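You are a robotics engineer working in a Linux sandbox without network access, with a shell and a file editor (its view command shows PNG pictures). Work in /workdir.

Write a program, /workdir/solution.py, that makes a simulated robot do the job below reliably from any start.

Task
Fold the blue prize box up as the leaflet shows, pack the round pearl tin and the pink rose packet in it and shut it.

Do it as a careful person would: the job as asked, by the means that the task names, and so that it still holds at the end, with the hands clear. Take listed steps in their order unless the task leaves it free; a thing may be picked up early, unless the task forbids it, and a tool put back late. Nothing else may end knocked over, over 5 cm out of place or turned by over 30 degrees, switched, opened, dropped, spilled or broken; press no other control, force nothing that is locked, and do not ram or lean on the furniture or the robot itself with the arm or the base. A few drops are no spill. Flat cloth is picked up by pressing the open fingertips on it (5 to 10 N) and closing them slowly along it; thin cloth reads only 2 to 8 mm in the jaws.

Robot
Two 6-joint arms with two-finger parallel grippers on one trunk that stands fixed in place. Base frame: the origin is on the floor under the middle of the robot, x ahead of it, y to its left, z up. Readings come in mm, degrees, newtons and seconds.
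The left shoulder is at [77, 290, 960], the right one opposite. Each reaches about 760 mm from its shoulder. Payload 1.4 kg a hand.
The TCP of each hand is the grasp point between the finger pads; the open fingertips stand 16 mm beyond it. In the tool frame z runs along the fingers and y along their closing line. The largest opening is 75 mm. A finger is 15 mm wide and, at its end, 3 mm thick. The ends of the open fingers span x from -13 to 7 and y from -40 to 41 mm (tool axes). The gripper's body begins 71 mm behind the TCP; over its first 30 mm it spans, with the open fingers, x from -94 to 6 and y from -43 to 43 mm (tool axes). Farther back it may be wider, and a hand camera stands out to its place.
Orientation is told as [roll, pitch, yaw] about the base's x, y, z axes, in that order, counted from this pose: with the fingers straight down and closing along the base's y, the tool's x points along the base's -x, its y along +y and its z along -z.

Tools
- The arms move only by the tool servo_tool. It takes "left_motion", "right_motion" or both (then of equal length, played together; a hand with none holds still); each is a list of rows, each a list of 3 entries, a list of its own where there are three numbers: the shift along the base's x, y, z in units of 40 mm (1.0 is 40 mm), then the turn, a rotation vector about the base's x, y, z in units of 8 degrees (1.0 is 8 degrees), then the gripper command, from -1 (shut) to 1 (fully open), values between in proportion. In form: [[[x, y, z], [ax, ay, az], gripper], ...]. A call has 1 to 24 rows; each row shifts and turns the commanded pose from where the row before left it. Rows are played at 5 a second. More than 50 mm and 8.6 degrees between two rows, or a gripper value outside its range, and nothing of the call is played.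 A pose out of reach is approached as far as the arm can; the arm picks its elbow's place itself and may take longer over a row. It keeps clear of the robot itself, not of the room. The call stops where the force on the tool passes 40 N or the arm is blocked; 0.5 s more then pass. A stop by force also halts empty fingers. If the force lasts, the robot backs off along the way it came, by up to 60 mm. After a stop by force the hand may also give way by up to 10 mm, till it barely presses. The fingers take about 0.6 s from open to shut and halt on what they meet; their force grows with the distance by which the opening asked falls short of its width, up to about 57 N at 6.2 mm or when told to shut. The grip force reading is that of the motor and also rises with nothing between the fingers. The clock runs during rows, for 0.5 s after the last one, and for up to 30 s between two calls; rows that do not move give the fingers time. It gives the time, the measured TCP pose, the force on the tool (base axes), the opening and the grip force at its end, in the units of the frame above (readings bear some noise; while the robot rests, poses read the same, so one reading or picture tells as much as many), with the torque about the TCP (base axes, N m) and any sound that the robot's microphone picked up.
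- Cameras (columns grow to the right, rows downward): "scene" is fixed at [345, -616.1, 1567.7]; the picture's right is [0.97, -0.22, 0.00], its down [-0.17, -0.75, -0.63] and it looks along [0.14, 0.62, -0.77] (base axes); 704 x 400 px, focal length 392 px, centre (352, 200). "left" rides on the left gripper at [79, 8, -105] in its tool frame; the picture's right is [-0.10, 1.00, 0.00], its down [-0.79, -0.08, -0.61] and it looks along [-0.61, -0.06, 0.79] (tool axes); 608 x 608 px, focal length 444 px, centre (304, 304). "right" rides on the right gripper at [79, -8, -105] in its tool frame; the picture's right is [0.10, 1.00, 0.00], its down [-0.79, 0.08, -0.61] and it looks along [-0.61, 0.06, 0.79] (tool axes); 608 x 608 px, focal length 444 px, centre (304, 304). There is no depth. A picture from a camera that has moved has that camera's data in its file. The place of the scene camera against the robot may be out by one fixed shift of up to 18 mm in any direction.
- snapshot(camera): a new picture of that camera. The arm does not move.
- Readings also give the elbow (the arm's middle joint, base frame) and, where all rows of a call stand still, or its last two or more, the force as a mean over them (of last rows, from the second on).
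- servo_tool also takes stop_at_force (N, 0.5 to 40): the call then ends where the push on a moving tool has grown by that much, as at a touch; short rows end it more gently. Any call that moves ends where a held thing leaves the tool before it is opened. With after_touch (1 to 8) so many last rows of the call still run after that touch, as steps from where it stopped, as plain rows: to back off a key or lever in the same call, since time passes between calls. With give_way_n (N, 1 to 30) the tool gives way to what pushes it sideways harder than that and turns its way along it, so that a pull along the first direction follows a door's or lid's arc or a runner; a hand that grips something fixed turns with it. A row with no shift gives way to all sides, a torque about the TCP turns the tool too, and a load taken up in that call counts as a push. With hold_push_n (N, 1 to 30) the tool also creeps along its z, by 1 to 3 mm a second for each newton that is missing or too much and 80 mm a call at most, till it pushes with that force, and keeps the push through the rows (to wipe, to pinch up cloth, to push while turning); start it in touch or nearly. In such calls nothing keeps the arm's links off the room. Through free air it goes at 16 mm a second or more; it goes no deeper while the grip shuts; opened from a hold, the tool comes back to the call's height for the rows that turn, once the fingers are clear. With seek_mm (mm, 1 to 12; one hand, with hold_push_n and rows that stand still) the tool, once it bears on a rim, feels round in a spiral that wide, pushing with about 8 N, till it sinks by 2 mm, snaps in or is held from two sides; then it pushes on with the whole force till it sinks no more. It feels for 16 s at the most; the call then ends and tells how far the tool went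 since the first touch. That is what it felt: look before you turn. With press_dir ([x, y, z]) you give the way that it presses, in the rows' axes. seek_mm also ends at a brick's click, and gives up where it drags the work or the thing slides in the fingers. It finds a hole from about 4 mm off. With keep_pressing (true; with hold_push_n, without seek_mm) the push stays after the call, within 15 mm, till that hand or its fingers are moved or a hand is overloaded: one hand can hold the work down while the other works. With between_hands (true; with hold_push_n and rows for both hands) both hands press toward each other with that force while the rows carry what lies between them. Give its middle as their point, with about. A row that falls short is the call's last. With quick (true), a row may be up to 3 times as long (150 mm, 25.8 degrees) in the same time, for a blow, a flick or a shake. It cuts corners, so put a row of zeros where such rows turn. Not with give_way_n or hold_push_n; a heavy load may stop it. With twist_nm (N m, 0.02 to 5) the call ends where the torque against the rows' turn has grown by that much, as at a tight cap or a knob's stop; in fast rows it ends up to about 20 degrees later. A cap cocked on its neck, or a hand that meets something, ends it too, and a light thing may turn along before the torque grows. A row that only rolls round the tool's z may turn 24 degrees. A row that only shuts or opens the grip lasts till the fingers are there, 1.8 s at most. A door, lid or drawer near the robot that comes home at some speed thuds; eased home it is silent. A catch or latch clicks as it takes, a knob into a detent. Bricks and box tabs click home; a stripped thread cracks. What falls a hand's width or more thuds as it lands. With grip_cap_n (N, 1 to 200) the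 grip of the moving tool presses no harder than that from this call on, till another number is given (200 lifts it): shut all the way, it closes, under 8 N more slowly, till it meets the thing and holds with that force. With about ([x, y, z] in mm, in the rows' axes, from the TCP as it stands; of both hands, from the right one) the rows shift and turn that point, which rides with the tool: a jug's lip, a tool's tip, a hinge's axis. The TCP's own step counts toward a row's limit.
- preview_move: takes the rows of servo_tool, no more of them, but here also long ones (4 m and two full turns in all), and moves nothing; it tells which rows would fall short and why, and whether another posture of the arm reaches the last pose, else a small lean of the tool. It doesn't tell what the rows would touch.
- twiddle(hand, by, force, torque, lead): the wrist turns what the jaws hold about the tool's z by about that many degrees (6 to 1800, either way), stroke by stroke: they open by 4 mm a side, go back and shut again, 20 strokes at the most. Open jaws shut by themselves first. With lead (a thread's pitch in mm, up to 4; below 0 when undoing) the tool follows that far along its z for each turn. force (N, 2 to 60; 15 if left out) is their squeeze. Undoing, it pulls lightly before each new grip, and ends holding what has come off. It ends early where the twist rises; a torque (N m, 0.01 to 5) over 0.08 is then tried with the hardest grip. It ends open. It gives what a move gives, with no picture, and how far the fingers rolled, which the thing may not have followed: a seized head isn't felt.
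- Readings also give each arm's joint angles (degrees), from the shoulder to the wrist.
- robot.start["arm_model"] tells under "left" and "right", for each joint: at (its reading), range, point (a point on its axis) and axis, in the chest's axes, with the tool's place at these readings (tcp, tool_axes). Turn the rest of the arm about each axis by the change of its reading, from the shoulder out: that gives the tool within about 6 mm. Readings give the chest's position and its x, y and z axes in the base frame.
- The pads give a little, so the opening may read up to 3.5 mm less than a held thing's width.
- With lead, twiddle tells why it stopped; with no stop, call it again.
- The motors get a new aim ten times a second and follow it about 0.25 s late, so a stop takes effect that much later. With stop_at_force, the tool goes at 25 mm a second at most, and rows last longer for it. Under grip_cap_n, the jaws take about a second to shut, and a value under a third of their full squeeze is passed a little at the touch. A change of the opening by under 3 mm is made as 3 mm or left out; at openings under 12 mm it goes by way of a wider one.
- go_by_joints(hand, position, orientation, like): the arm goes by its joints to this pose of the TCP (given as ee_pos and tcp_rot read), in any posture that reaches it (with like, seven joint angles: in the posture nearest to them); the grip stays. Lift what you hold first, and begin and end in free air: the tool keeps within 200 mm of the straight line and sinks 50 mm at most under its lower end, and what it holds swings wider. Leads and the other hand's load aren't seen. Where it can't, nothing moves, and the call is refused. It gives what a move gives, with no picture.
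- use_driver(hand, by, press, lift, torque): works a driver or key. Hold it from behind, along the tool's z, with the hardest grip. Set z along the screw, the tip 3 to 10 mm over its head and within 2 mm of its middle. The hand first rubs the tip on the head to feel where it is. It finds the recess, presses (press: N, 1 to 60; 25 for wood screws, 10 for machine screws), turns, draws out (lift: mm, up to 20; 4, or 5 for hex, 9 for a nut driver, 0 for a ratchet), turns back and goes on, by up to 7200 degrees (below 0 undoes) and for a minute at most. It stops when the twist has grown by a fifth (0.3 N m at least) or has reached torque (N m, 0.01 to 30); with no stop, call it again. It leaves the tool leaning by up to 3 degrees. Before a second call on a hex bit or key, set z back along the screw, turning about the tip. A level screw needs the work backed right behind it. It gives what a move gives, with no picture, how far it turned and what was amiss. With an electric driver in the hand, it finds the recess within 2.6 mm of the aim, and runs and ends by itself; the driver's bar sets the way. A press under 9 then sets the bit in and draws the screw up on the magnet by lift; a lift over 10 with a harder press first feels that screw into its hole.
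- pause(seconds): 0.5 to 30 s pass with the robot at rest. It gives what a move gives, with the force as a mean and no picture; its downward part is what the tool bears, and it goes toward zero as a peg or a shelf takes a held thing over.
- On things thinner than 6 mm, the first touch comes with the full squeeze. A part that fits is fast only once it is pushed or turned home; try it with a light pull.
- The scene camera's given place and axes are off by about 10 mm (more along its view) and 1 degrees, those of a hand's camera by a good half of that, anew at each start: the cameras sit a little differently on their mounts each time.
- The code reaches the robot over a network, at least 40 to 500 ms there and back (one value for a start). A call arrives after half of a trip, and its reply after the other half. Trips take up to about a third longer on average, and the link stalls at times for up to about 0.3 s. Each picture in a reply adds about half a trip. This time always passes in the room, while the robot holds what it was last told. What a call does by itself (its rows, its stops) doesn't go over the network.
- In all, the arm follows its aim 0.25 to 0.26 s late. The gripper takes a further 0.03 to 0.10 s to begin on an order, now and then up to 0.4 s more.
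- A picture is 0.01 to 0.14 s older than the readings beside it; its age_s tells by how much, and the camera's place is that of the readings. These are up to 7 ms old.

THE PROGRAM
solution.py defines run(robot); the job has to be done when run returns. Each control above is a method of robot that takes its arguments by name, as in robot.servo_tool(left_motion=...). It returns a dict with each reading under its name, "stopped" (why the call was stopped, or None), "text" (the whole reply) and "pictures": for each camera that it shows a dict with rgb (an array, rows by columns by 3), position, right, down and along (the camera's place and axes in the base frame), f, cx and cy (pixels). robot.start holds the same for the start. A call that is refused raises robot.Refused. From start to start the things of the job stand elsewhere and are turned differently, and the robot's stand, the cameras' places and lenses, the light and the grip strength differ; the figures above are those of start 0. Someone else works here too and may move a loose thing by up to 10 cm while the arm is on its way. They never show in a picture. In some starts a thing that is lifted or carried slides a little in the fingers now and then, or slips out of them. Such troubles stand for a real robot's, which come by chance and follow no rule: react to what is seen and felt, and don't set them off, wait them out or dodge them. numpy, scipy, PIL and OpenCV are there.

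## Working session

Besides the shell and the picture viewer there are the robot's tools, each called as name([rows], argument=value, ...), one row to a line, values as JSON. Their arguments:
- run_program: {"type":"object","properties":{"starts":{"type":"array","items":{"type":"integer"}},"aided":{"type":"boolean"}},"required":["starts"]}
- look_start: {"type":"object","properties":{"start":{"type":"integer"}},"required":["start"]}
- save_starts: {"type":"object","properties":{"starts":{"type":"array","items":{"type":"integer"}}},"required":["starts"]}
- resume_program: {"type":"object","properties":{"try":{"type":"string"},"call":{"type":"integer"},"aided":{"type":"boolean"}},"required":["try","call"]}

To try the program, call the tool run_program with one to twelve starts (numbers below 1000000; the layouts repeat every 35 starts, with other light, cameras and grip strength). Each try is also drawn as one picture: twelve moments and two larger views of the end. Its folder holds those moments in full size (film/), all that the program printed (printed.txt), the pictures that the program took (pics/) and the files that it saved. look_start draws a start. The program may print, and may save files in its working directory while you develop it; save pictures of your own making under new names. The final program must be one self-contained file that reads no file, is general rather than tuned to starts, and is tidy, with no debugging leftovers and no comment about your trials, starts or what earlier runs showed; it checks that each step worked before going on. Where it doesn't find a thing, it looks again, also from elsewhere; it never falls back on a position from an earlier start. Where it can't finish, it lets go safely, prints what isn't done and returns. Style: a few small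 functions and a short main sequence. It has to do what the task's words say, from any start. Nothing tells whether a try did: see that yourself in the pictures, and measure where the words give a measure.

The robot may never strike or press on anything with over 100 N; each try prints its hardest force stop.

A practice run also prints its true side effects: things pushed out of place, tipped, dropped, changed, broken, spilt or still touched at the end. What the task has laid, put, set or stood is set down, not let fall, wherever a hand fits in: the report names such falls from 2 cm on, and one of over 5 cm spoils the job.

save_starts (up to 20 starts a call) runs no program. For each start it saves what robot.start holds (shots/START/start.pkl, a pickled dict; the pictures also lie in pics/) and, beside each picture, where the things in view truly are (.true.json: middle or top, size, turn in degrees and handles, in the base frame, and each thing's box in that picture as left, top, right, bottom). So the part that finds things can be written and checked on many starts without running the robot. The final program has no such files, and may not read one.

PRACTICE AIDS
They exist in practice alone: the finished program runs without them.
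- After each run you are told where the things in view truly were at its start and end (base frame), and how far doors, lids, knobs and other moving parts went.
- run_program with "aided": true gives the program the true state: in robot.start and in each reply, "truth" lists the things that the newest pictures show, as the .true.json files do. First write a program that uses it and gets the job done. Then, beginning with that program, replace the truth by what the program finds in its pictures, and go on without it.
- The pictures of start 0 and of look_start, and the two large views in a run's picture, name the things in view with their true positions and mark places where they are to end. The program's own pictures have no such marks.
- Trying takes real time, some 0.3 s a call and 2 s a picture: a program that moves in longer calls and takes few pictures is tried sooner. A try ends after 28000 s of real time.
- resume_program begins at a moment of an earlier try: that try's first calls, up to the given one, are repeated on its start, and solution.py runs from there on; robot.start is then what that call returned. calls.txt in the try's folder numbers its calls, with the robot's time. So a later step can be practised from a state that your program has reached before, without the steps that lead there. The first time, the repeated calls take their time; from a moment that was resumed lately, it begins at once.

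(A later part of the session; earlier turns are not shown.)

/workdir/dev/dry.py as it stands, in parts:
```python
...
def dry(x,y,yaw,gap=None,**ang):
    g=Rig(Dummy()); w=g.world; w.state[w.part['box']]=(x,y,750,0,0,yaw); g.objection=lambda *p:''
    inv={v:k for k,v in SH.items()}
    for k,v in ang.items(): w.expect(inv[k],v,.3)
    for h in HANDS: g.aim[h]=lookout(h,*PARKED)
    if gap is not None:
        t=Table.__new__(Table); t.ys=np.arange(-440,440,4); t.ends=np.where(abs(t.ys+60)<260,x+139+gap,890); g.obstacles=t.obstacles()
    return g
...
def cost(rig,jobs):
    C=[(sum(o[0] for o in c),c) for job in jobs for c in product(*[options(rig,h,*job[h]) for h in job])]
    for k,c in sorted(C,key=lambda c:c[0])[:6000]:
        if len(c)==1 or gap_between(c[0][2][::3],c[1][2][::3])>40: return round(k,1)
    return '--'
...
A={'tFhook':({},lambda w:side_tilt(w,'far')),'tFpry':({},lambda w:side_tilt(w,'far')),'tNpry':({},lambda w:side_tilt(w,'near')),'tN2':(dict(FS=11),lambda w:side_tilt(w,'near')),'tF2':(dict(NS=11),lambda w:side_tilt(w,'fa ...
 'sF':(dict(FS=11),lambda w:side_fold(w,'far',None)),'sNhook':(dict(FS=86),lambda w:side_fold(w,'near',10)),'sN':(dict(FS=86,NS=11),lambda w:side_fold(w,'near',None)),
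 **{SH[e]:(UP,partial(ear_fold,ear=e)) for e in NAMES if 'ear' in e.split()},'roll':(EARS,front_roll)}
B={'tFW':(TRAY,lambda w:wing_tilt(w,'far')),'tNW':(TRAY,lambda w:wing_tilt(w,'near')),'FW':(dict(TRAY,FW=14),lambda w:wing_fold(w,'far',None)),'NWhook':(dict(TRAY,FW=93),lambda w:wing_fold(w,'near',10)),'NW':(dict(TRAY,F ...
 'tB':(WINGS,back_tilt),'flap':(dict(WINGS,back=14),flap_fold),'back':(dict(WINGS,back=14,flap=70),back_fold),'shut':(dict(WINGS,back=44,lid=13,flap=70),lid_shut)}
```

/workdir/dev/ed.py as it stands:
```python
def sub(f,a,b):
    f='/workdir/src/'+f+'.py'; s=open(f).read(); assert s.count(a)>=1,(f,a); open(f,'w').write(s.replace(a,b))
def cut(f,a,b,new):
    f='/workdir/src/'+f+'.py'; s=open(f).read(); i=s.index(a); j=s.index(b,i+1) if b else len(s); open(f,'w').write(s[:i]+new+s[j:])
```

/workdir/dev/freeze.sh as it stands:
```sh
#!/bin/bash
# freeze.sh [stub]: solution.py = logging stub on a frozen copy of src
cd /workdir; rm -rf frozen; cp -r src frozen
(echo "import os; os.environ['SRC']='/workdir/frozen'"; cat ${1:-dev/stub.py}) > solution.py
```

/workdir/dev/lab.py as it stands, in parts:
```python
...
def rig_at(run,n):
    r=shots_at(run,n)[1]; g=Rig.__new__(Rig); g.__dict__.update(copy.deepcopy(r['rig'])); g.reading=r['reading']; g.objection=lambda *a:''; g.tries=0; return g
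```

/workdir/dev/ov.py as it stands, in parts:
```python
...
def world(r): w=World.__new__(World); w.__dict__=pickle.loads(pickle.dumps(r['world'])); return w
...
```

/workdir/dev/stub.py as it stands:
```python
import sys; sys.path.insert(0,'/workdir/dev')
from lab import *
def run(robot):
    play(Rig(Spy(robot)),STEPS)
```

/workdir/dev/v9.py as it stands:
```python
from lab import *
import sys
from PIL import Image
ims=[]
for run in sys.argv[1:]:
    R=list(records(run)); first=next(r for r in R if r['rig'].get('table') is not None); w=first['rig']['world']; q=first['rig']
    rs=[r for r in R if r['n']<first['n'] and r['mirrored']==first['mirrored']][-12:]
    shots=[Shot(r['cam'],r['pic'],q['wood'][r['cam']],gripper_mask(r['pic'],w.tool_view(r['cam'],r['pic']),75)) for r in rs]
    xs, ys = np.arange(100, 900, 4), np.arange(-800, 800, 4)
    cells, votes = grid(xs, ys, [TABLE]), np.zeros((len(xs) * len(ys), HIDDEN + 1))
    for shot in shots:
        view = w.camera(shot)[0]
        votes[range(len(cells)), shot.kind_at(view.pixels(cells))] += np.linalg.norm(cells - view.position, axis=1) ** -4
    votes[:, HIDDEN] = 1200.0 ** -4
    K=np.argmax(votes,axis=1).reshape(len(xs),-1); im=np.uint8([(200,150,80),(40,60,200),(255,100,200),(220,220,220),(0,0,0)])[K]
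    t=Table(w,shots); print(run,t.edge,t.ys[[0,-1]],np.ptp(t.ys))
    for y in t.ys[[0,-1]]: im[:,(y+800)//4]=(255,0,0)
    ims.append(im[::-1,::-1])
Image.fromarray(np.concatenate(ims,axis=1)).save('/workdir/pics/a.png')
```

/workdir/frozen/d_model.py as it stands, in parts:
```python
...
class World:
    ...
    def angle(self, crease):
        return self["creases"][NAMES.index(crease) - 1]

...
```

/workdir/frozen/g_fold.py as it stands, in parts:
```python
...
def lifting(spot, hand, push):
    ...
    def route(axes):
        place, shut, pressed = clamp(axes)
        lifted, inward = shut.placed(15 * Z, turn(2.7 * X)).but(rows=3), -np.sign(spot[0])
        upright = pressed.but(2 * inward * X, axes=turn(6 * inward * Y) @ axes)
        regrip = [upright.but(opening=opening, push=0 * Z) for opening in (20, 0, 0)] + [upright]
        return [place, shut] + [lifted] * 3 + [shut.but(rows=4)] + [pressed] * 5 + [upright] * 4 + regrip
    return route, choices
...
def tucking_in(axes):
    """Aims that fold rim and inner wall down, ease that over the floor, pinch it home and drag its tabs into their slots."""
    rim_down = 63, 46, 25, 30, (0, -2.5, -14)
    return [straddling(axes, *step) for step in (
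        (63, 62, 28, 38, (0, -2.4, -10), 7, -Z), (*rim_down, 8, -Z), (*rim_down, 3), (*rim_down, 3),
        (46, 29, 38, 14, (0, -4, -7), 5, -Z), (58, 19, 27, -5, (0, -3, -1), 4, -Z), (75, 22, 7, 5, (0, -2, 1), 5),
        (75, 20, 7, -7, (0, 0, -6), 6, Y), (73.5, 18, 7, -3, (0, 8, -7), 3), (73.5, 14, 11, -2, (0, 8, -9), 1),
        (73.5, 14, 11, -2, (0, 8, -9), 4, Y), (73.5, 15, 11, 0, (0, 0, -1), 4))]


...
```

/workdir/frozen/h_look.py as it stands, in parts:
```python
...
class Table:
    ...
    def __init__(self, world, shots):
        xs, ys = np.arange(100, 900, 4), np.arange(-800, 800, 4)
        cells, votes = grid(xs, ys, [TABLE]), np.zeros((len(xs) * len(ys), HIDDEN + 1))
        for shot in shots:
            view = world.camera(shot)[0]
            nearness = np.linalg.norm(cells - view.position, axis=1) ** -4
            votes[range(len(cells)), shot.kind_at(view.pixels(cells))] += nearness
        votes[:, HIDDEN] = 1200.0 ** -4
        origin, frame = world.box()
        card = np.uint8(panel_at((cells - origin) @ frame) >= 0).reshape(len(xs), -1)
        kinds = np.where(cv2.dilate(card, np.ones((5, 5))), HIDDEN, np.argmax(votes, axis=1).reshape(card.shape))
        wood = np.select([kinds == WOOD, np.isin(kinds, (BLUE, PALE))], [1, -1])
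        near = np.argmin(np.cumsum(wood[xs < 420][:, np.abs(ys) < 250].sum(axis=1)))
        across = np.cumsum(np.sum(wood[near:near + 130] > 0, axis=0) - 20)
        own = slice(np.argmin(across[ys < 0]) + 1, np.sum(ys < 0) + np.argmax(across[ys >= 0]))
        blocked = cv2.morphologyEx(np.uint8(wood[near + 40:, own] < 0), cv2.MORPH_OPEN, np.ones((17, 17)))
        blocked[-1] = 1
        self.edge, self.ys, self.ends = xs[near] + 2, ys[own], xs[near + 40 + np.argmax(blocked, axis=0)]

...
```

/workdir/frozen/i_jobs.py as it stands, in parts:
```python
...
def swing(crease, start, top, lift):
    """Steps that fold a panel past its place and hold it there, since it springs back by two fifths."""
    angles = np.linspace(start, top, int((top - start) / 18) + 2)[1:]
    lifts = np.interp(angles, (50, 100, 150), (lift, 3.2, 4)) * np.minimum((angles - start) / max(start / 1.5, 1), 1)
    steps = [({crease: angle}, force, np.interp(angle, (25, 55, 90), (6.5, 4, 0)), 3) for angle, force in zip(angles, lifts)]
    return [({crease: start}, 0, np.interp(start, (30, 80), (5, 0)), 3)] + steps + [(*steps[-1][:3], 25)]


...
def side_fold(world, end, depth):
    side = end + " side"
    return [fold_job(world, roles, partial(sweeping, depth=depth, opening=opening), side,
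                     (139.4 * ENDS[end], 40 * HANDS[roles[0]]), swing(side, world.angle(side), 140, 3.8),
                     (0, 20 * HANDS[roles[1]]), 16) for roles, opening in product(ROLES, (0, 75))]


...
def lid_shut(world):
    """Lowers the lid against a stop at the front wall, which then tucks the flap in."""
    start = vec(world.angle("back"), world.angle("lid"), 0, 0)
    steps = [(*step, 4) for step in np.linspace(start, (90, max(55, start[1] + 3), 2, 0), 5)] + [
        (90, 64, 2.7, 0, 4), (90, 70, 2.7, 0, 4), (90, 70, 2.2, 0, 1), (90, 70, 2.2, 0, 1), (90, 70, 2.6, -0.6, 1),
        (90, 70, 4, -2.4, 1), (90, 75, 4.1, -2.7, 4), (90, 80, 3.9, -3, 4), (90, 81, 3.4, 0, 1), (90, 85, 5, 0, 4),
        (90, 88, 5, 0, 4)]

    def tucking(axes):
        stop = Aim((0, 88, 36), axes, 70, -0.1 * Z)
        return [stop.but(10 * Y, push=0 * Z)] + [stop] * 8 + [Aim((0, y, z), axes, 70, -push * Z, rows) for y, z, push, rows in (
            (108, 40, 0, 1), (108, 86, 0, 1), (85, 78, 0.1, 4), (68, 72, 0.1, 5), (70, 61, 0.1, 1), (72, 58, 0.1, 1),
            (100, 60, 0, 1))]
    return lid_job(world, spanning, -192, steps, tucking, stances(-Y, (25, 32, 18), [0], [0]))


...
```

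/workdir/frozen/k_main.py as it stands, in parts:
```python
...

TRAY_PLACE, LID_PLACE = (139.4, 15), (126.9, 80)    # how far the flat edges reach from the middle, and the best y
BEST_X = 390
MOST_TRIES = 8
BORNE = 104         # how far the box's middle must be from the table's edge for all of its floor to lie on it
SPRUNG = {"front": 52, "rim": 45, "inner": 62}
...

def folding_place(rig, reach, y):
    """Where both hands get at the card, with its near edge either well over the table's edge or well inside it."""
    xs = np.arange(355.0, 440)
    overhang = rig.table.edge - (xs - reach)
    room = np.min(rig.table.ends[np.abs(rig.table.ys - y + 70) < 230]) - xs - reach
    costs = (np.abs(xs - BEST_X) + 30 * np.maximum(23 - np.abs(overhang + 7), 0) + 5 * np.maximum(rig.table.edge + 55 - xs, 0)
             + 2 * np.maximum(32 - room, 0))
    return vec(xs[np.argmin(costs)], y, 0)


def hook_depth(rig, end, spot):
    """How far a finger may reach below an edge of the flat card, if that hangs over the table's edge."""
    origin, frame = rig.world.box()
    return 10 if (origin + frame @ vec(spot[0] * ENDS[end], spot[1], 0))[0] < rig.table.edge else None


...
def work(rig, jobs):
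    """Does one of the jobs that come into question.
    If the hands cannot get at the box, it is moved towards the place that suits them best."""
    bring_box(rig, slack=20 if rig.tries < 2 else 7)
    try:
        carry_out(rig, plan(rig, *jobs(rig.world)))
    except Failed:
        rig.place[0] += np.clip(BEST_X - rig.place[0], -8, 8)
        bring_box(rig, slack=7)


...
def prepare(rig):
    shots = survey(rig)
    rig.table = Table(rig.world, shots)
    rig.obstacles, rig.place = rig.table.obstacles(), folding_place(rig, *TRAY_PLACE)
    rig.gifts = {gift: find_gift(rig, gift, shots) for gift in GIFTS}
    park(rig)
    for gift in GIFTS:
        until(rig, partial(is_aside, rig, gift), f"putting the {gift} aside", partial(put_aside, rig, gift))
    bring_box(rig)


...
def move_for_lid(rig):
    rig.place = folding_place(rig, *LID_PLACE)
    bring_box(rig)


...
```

```bash
cd /workdir/dev; cat > t10.py <<'EOF'
from dry import *
from multiprocessing import Pool
def f(a):
    x,room=a; out=[]
    for k in ('tN2','sF','FFE','FBE'):
        ang,j=A[k]; g=dry(x,15,0,gap=room,**ang); out.append(f'{k}={cost(g,j(g.world))}')
    for k in ('tFW','FW','NW','tNW','flap','back','shut'):
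        ang,j=B[k]; g=dry(x,80,0,gap=room-12,**ang); out.append(f'{k}={cost(g,j(g.world))}')
    return f'{x},{room}: '+' '.join(out)
if __name__=='__main__':
    for s in Pool(2).imap(f,[(x,r) for x in (360,390) for r in (10,18,26,40,60)]): print(s,flush=True)
    for run,n in (('094_start21',252),('094_start33',275)):
        t=rig_at(run,n).table; print(run,t.edge,[(y,int(np.interp(y,t.ys,t.ends))) for y in range(-240,241,40)])
EOF
timeout 560 python t10.py; grep -h '^table' ../runs/09[04]*/log.txt ../runs/07[057]*/log.txt | awk '{print $2, $NF-$2}' | sort -n -k2 | uniq | head -12 | tr '\n' ';'
```

```text
360,10: tN2=5.0 sF=4.5 FFE=1.3 FBE=1.3 tFW=4.1 FW=4.4 NW=3.9 tNW=5.1 flap=1.0 back=0.9 shut=0.9
360,18: tN2=3.7 sF=3.4 FFE=1.3 FBE=1.3 tFW=4.1 FW=3.5 NW=3.9 tNW=5.1 flap=1.0 back=0.9 shut=0.9
360,26: tN2=3.5 sF=3.3 FFE=1.3 FBE=1.3 tFW=4.1 FW=3.5 NW=3.9 tNW=5.1 flap=1.0 back=0.9 shut=0.9
360,40: tN2=3.5 sF=3.3 FFE=1.3 FBE=1.3 tFW=4.1 FW=3.5 NW=3.9 tNW=5.1 flap=1.0 back=0.9 shut=0.9
360,60: tN2=3.5 sF=3.3 FFE=1.3 FBE=1.3 tFW=4.1 FW=2.7 NW=3.9 tNW=5.1 flap=1.0 back=0.9 shut=0.9
390,10: tN2=3.7 sF=4.5 FFE=1.3 FBE=1.3 tFW=4.8 FW=4.9 NW=3.7 tNW=1.9 flap=1.1 back=0.9 shut=0.9
390,18: tN2=2.7 sF=3.6 FFE=1.3 FBE=1.3 tFW=4.8 FW=3.9 NW=3.7 tNW=1.9 flap=1.1 back=0.9 shut=0.9
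390,26: tN2=2.7 sF=3.4 FFE=1.3 FBE=1.3 tFW=4.8 FW=3.9 NW=3.7 tNW=1.9 flap=1.1 back=0.9 shut=0.9
390,40: tN2=2.7 sF=3.4 FFE=1.3 FBE=1.3 tFW=4.8 FW=3.9 NW=3.7 tNW=1.9 flap=1.1 back=0.9 shut=0.9
390,60: tN2=2.7 sF=3.4 FFE=1.3 FBE=1.3 tFW=4.8 FW=3.9 NW=3.7 tNW=1.9 flap=1.1 back=0.9 shut=0.9
094_start21 230 [(-240, 828), (-200, 828), (-160, 548), (-120, 524), (-80, 528), (-40, 536), (0, 540), (40, 548), (80, 556), (120, 564), (160, 568), (200, 572), (240, 580)]
094_start33 178 [(-240, 776), (-200, 776), (-160, 776), (-120, 524), (-80, 520), (-40, 512), (0, 512), (40, 504), (80, 500), (120, 496), (160, 492), (200, 488), (240, 484)]
282 158;230 294;178 306;254 322;286 334;266 338;282 338;286 346;274 350;334 350;230 354;238 358;
```

```bash
cd /workdir/dev; grep -H '^table' ../runs/094*/log.txt | sed 's/.*runs.//; s/.log.txt//' | tr '\n' ';'; python v9.py 094_start25 094_start16; for n in 1 2 3; do bash S 094_start32 'the lid' $n | cut -c1-110; done
```

```text
094_start16:table 282 [-604  340] 620;094_start21:table 230 [-476  452] 524;094_start25:table 282 [-580  404] 440;094_start26:table 254 [-576  352] 576;094_start27:table 174 [-444  484] 536;094_start28:table 334 [-604  344] 712;094_start29:table 238 [-456  480] 596;094_start30:table 286 [-500  436] 632;094_start31:table 230 [-424  500] 604;094_start32:table 334 [-472  452] 708;094_start33:table 178 [-484  444] 484;094_start34:table 238 [-492  440] 608;094_start25 282 [-580  404] 984
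094_start16 282 [-604  340] 944
== 376 folding the lid t=845
 plan 1s r lean(-0,-42) yaw -0 o75 l lean(-0,25) yaw 90 o70
3 m(0,-0,2) r(-0,-179,59) o 72.9 l(-1,88,35) back=46
4 m(-4,-2,-0) r(4,-148,76) o 72.9 l(-1,87,35) back=62 y=69
5 m(-2,-2,-0) r(2,-116,81) o 72.9 l(1,87,35) back=79 lid=18 FBE=89
6 m(-2,-1,-1) r(2,-86,76) o 72.9 l(2,87,35) back=90 lid=28
7 m(-1,5,2) r(1,-65,59) o 72.9 l(4,88,33) lid=56
8 m(-0,2,3) r(0,-58,50) o 72.9 l(4,88,34) lid=69
9 m(0,1,3) r(-0,-56,46) o 72.9 l(4,89,34) lid=75
10 m(0,-0,2) r(-0,-54,47) l(3,110,41) y=72
11 m(1,-2,1) r(-1,-53,48) l(5,110,88) lid=73
12 m(1,-3,1) r(-1,-51,48) o 72.9 l(5,81,80) x=443 y=74
13 m(1,-2,1) r(-1,-53,48) l(5,76,77) back=86 lid=79 flap=82
14 m(0,-1,-4) r(-0,-52,49) o 72.9 l(5,76,77)
15 m(0,-1,-9) r(-0,-52,49) o 72.9 l(5,76,77)
15 m(0,-1,-9) r(-0,-52,50) o 72.9 l(5,76,77)
15 m(-0,-1,-9) r(0,-52,50) o 72.9 l(5,76,77)
16 m(-1,1,-2) r(1,-54,42) l(0,98,58) lid=85 flap=57
17 m(-1,-3,-3) r(1,-50,39) l(1,99,58) back=90 flap=48 FBE=91
18 m(-1,-3,-6) r(1,-50,39) l(2,99,58) flap=41
18 m(-1,-3,-6) r(1,-50,39) l(2,99,58)
18 m(-1,-3,-6) r(1,-50,39) l(2,99,58)
19 m(-1,-3,-2) r(1,-49,45) l(2,99,58) lid=80 flap=60
look 407 0.78 (442,88,0) e(-3,7,1.1) back=57/52 lid=46/51 flap=75/68
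== 407 folding the lid t=902
 plan 1s r lean(-0,-42) yaw -0 o75 l lean(-0,25) yaw 90 o70
3 m(-4,-1,-2) r(4,-124,78) o 72.9 l(0,87,35) back=55 lid=52 flap=68 FBE=86 y=81
4 m(-3,-1,-1) r(3,-107,77) o 72.9 l(2,87,35) back=62 lid=55
5 m(-1,1,-1) r(1,-92,74) o 72.9 l(2,87,35) back=70 lid=58 FBE=92
6 m(-1,-1,-0) r(1,-74,68) o 72.9 l(2,87,34) back=80 FBE=97
7 m(1,0,5) r(-1,-61,57) o 72.9 l(2,87,34) back=84 lid=70 FBE=89
8 m(1,2,5) r(-1,-58,48) l(2,87,34) back=87 lid=76
9 m(2,2,3) r(-2,-56,46) o 72.9 l(2,87,34) back=89 lid=78
10 m(1,0,3) r(-1,-55,46) l(2,109,39)
11 m(2,-0,3) r(-2,-54,46) l(4,109,86)
12 m(1,-4,1) r(-1,-51,48) l(2,81,78) back=87 flap=70 y=86
13 m(0,-2,2) r(-0,-52,47) l(1,77,76) flap=78 x=445
14 m(-0,-1,-3) r(0,-52,48) l(1,77,76) y=84
15 m(-0,-1,-8) r(0,-52,48) o 72.9 l(1,77,76)
15 m(-0,-1,-8) r(0,-52,49) o 72.9 l(1,77,76)
15 m(-0,-1,-8) r(0,-52,49) l(1,77,76)
16 m(-1,-0,-2) r(1,-53,42) l(-0,99,61) lid=84 flap=58
17 m(-1,-3,-4) r(1,-50,40) l(0,99,61) back=90 flap=49
18 m(-2,-2,-6) r(2,-51,39) l(0,99,61) flap=42
18 m(-2,-2,-6) r(2,-50,39) l(0,99,61)
18 m(-2,-2,-5) r(2,-50,38) l(0,99,61)
19 m(-2,-1,-3) r(2,-51,46) o 72.9 l(0,99,61) lid=79 flap=60
look 438 0.78 (443,97,1) e(-3,7,0.6) back=56/52 lid=48/52 flap=72/68
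== 438 folding the lid t=960
== 438 moving the box t=960
 plan 1s l lean(-15,-0) yaw -0 o45
lag (-1,-1) l(-4,62,19) o 8.6 back=51 lid=51 flap=68 FBE=86 x=443 y=74
lag (-1,-1) l(-4,62,19) o 8.6
lag (-1,-1) l(-4,62,19) o 8.6
look 447 0.76 (441,81,0) e(-2,7,1.1) back=54/51 lid=47/51 flap=73/68
```

View /workdir/pics/a.png

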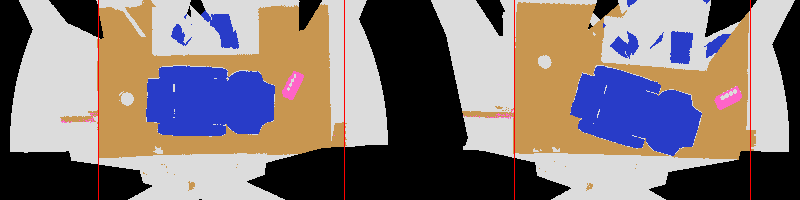

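```bash
cd /workdir/dev; cat > LL <<'EOF'
#!/bin/bash
# LL run nth [pattern]: tuck lines of a lid step
grep -v '^ *?\|^ glance' /workdir/runs/$1/log.txt | awk -v n=$2 '/^==.*the lid/{k++} k==n{print}' | sed 's/ x([^)]*)//; s/ r([^)]*)//; s/^[0-9]* \. //; s/ o 7[0-9].[0-9]//; s/ [xy]=[0-9]*//g; s/ m([^,]*,[^,]*,/ m(/' | grep "${3:-^\(9\|1[2-5]\) }" | tr '\n' '|'; echo
EOF
bash LL 094_start32 3; for s in 25 26 27 28 29 30 31 33; do bash LL 094_start$s 1; done;  for s in 11 12 18 19; do bash LL 090_start$s 1; done
```

```text
9 m(3) l(2,87,33) back=89 lid=77|12 m(0) l(-0,82,79) flap=70|13 m(1) l(1,71,70) back=86 flap=110|14 m(-2) l(-0,71,58) lid=80|15 m(-4) l(-1,72,55) lid=83 flap=113|
9 m(2) l(-4,86,34) lid=72|12 m(1) l(-3,83,80) flap=71|13 m(2) l(-1,69,73) back=86 lid=79 flap=98|14 m(-0) l(-2,70,62) lid=80 flap=101|15 m(-3) l(-2,72,58) lid=84 flap=97|
9 m(2) l(3,87,34) lid=74|12 m(0) l(2,82,79) flap=77|13 m(-0) l(3,68,70) back=86 lid=77 flap=113|14 m(-3) l(3,68,61)|15 m(-5) l(2,71,56) back=87 lid=80|
9 m(2) l(-1,86,34) lid=69 NW=87|12 m(1) l(-1,83,78) flap=79|13 m(-0) l(-2,66,72) back=88 lid=73 flap=112|14 m(-3) l(-3,67,61)|15 m(-3) l(-4,71,57) back=90 lid=76|
9 m(2) l(-5,83,32) lid=74|12 m(1) l(-4,81,76) flap=76|13 m(2) l(-6,68,67) back=86 lid=79 flap=105|14 m(-0) l(-5,68,56) flap=107|15 m(-4) l(-4,68,56) lid=81|
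9 m(3) l(-4,86,34) lid=73|12 m(1) l(-4,83,79) flap=79|13 m(1) l(-4,67,73) back=86 lid=77 flap=113|14 m(-2) l(-5,68,60)|15 m(-3) l(-6,71,57) lid=81 flap=110|
9 m(2) l(-3,89,34) lid=70|12 m(1) l(-0,86,79) flap=75|13 m(2) l(-0,69,73) back=86 lid=78 flap=107|14 m(-1) l(-1,71,61)|15 m(-1) l(-2,74,57) lid=83 flap=103|
9 m(3) l(-2,86,35) lid=72|12 m(0) l(0,83,77) flap=86|13 m(0) l(-0,66,70) back=87 lid=74 flap=115|14 m(-3) l(1,69,60) flap=113|15 m(-4) l(1,72,57) back=88 lid=78 flap=111|
9 m(3) l(-2,86,33) lid=72|12 m(1) l(-2,84,76) flap=78|13 m(1) l(-1,67,70) back=87 lid=74 flap=112|14 m(-2) l(-2,68,59)|15 m(-3) l(-3,70,55) lid=79|
9 m(4) l(-8,86,33) lid=73|12 m(0) l(-8,83,77) lid=70 flap=85|13 m(0) l(-9,67,69) flap=117|14 m(-2) l(-10,68,57) lid=72|15 m(-5) l(-10,70,55) lid=75|
9 m(3) l(1,85,33) lid=74|12 m(-1) l(0,81,78) flap=86|13 m(-0) l(-1,64,70) back=86 lid=76 flap=118|14 m(-4) l(-2,65,59)|15 m(-5) l(-3,68,54) back=88 lid=79 flap=115|
9 m(2) l(-8,85,34) lid=71|12 m(2) l(-8,81,78) flap=75|13 m(3) l(-9,65,70) back=88 lid=75 flap=111|14 m(-1) l(-11,66,60) back=89 flap=114|15 m(-5) l(-11,68,55)|
9 m(2) l(-0,86,34) lid=69|12 m(2) l(-0,82,78) flap=76|13 m(2) l(-0,66,71) flap=113|14 m(-1) l(-1,67,60)|15 m(-4) l(-1,70,56) lid=74 flap=111|
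```

```bash
cd /workdir/dev; python - <<'EOF'
from ed import *
sub('h_look',"np.sum(wood[near:near + 130] > 0, axis=0) - 20","np.sum(((wood > 0) + card)[near:near + 130], axis=0) - 45.0")
sub('g_fold',"[pressed] * 5 + [upright] * 4 + regrip","[pressed] * 5 + [upright] * 3 + [upright.but(push=-Z / 2)] + regrip")
sub('g_fold',"(63, 62, 28, 38, (0, -2.4, -10), 7, -Z)","(63.5, 62, 28, 38, (0, -2.1, -10), 7, -Z)")
sub('i_jobs',"swing(side, world.angle(side), 140, 3.8)","swing(side, world.angle(side), 149, 3.8)")
sub('i_jobs','''    steps = [(*step, 4) for step in np.linspace(start, (90, max(55, start[1] + 3), 2, 0), 5)] + [
        (90, 64, 2.7, 0, 4), (90, 70, 2.7, 0, 4), (90, 70, 2.2, 0, 1), (90, 70, 2.2, 0, 1), (90, 70, 2.6, -0.6, 1),
        (90, 70, 4, -2.4, 1), (90, 75, 4.1, -2.7, 4), (90, 80, 3.9, -3, 4), (90, 81, 3.4, 0, 1), (90, 85, 5, 0, 4),
        (90, 88, 5, 0, 4)]
''','''    steps = [(*step, 4) for step in np.linspace(start, (90, max(55, start[1] + 3), 2, 0), 5)] + [
        (90, 64, 2.7, 0, 4), (90, 70, 2.7, 0, 4), (90, 70, 2.2, 0, 1), (90, 70, 2.2, 0, 1), (90, 70, 2.6, -0.6, 1),
        (90, 70, 4, -2.4, 1), (90, 75, 4.2, -2.8, 4), (90, 80, 4.1, -3.1, 4), (90, 81, 3.6, 0, 1), (90, 85, 5.3, 0, 4),
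        (90, 88, 5.6, 0, 4)]
    stiffness = 1 - world.angle("lid") / 300        # a crease grows softer as it is bent
    steps = [(back, lid, stiffness * lift, stiffness * press, rows) for back, lid, lift, press, rows in steps]
''')
sub('k_main','''TRAY_PLACE, LID_PLACE = (139.4, 15), (126.9, 80)    # how far the flat edges reach from the middle, and the best y
''','')
sub('k_main','''def folding_place(rig, reach, y):
    """Where both hands get at the card, with its near edge either well over the table's edge or well inside it."""''','''def folding_place(rig, reach, y, pried):
    """Where both hands get at a card whose edges reach this far from its middle.
    An edge that is to be pried up must lie either well over the table's edge or well inside it."""''')
sub('k_main','''    costs = (np.abs(xs - BEST_X) + 30 * np.maximum(23 - np.abs(overhang + 7), 0) + 5 * np.maximum(rig.table.edge + 55 - xs, 0)
             + 2 * np.maximum(32 - room, 0))''','''    costs = (np.abs(xs - BEST_X) + 5 * np.maximum(rig.table.edge + STEADY - xs, 0) + 2 * np.maximum(34 - room, 0)
             + 30 * pried * np.maximum(23 - np.abs(overhang + 7), 0))''')
sub('k_main',"BORNE = 104 ","STEADY = 55         # how far the box's middle must be from the table's edge for it not to tip over\nBORNE = 104 ")
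sub('k_main',"# how far the box's middle must be from the table's edge for all of its floor to lie on it","# and for all of its floor to lie on the table")
sub('k_main',"folding_place(rig, *TRAY_PLACE)","folding_place(rig, 139.4, 15, pried=True)")
sub('k_main',"folding_place(rig, *LID_PLACE)","folding_place(rig, 126.9, 80, pried=False)")
sub('k_main',"[0] < rig.table.edge else None","[0] < rig.table.edge - 8 else None")
sub('k_main','''    If the hands cannot get at the box, it is moved towards the place that suits them best."""''','''    If the hands cannot get at the box, it is moved a little, by turns nearer and farther."""''')
sub('k_main',"rig.place[0] += np.clip(BEST_X - rig.place[0], -8, 8)","rig.place[0] = max(rig.place[0] + 9 * rig.tries * (-1) ** rig.tries, rig.table.edge + STEADY)")
EOF
python v9.py 094_start25 094_start16 077_start10 077_start4 090_start21 075_start2 094_start28 094_start33; cd ..; bash dev/freeze.sh; for s in 27 31 33 21; do bash dev/RL 094_start$s 1 '^2[3-9] '; done
```

```text
094_start25 282 [-520  404] 924
094_start16 282 [-592  336] 928
077_start10 186 [-572  352] 924
077_start4 178 [-584  344] 928
090_start21 230 [-472  452] 924
075_start2 274 [-572  348] 920
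094_start28 334 [-588  340] 928
094_start33 178 [-484  444] 928
25 m(-3,-3,5) l(-13,74,9) rim=79 inner=102 FFE=90 x=364 y=23 yaw=4|26 m(1,-0,4) l(-14,73,11) inner=100|
25 m(-3,10,2) l(-6,61,12) rim=76 inner=103 y=-5 yaw=0|
25 m(2,-0,3) l(-0,73,11) rim=78 inner=103 y=10 yaw=-2|26 m(-0,3,4) l(1,73,11) inner=101|
25 m(1,2,2) l(-7,66,12) rim=78 inner=101 y=0|
```

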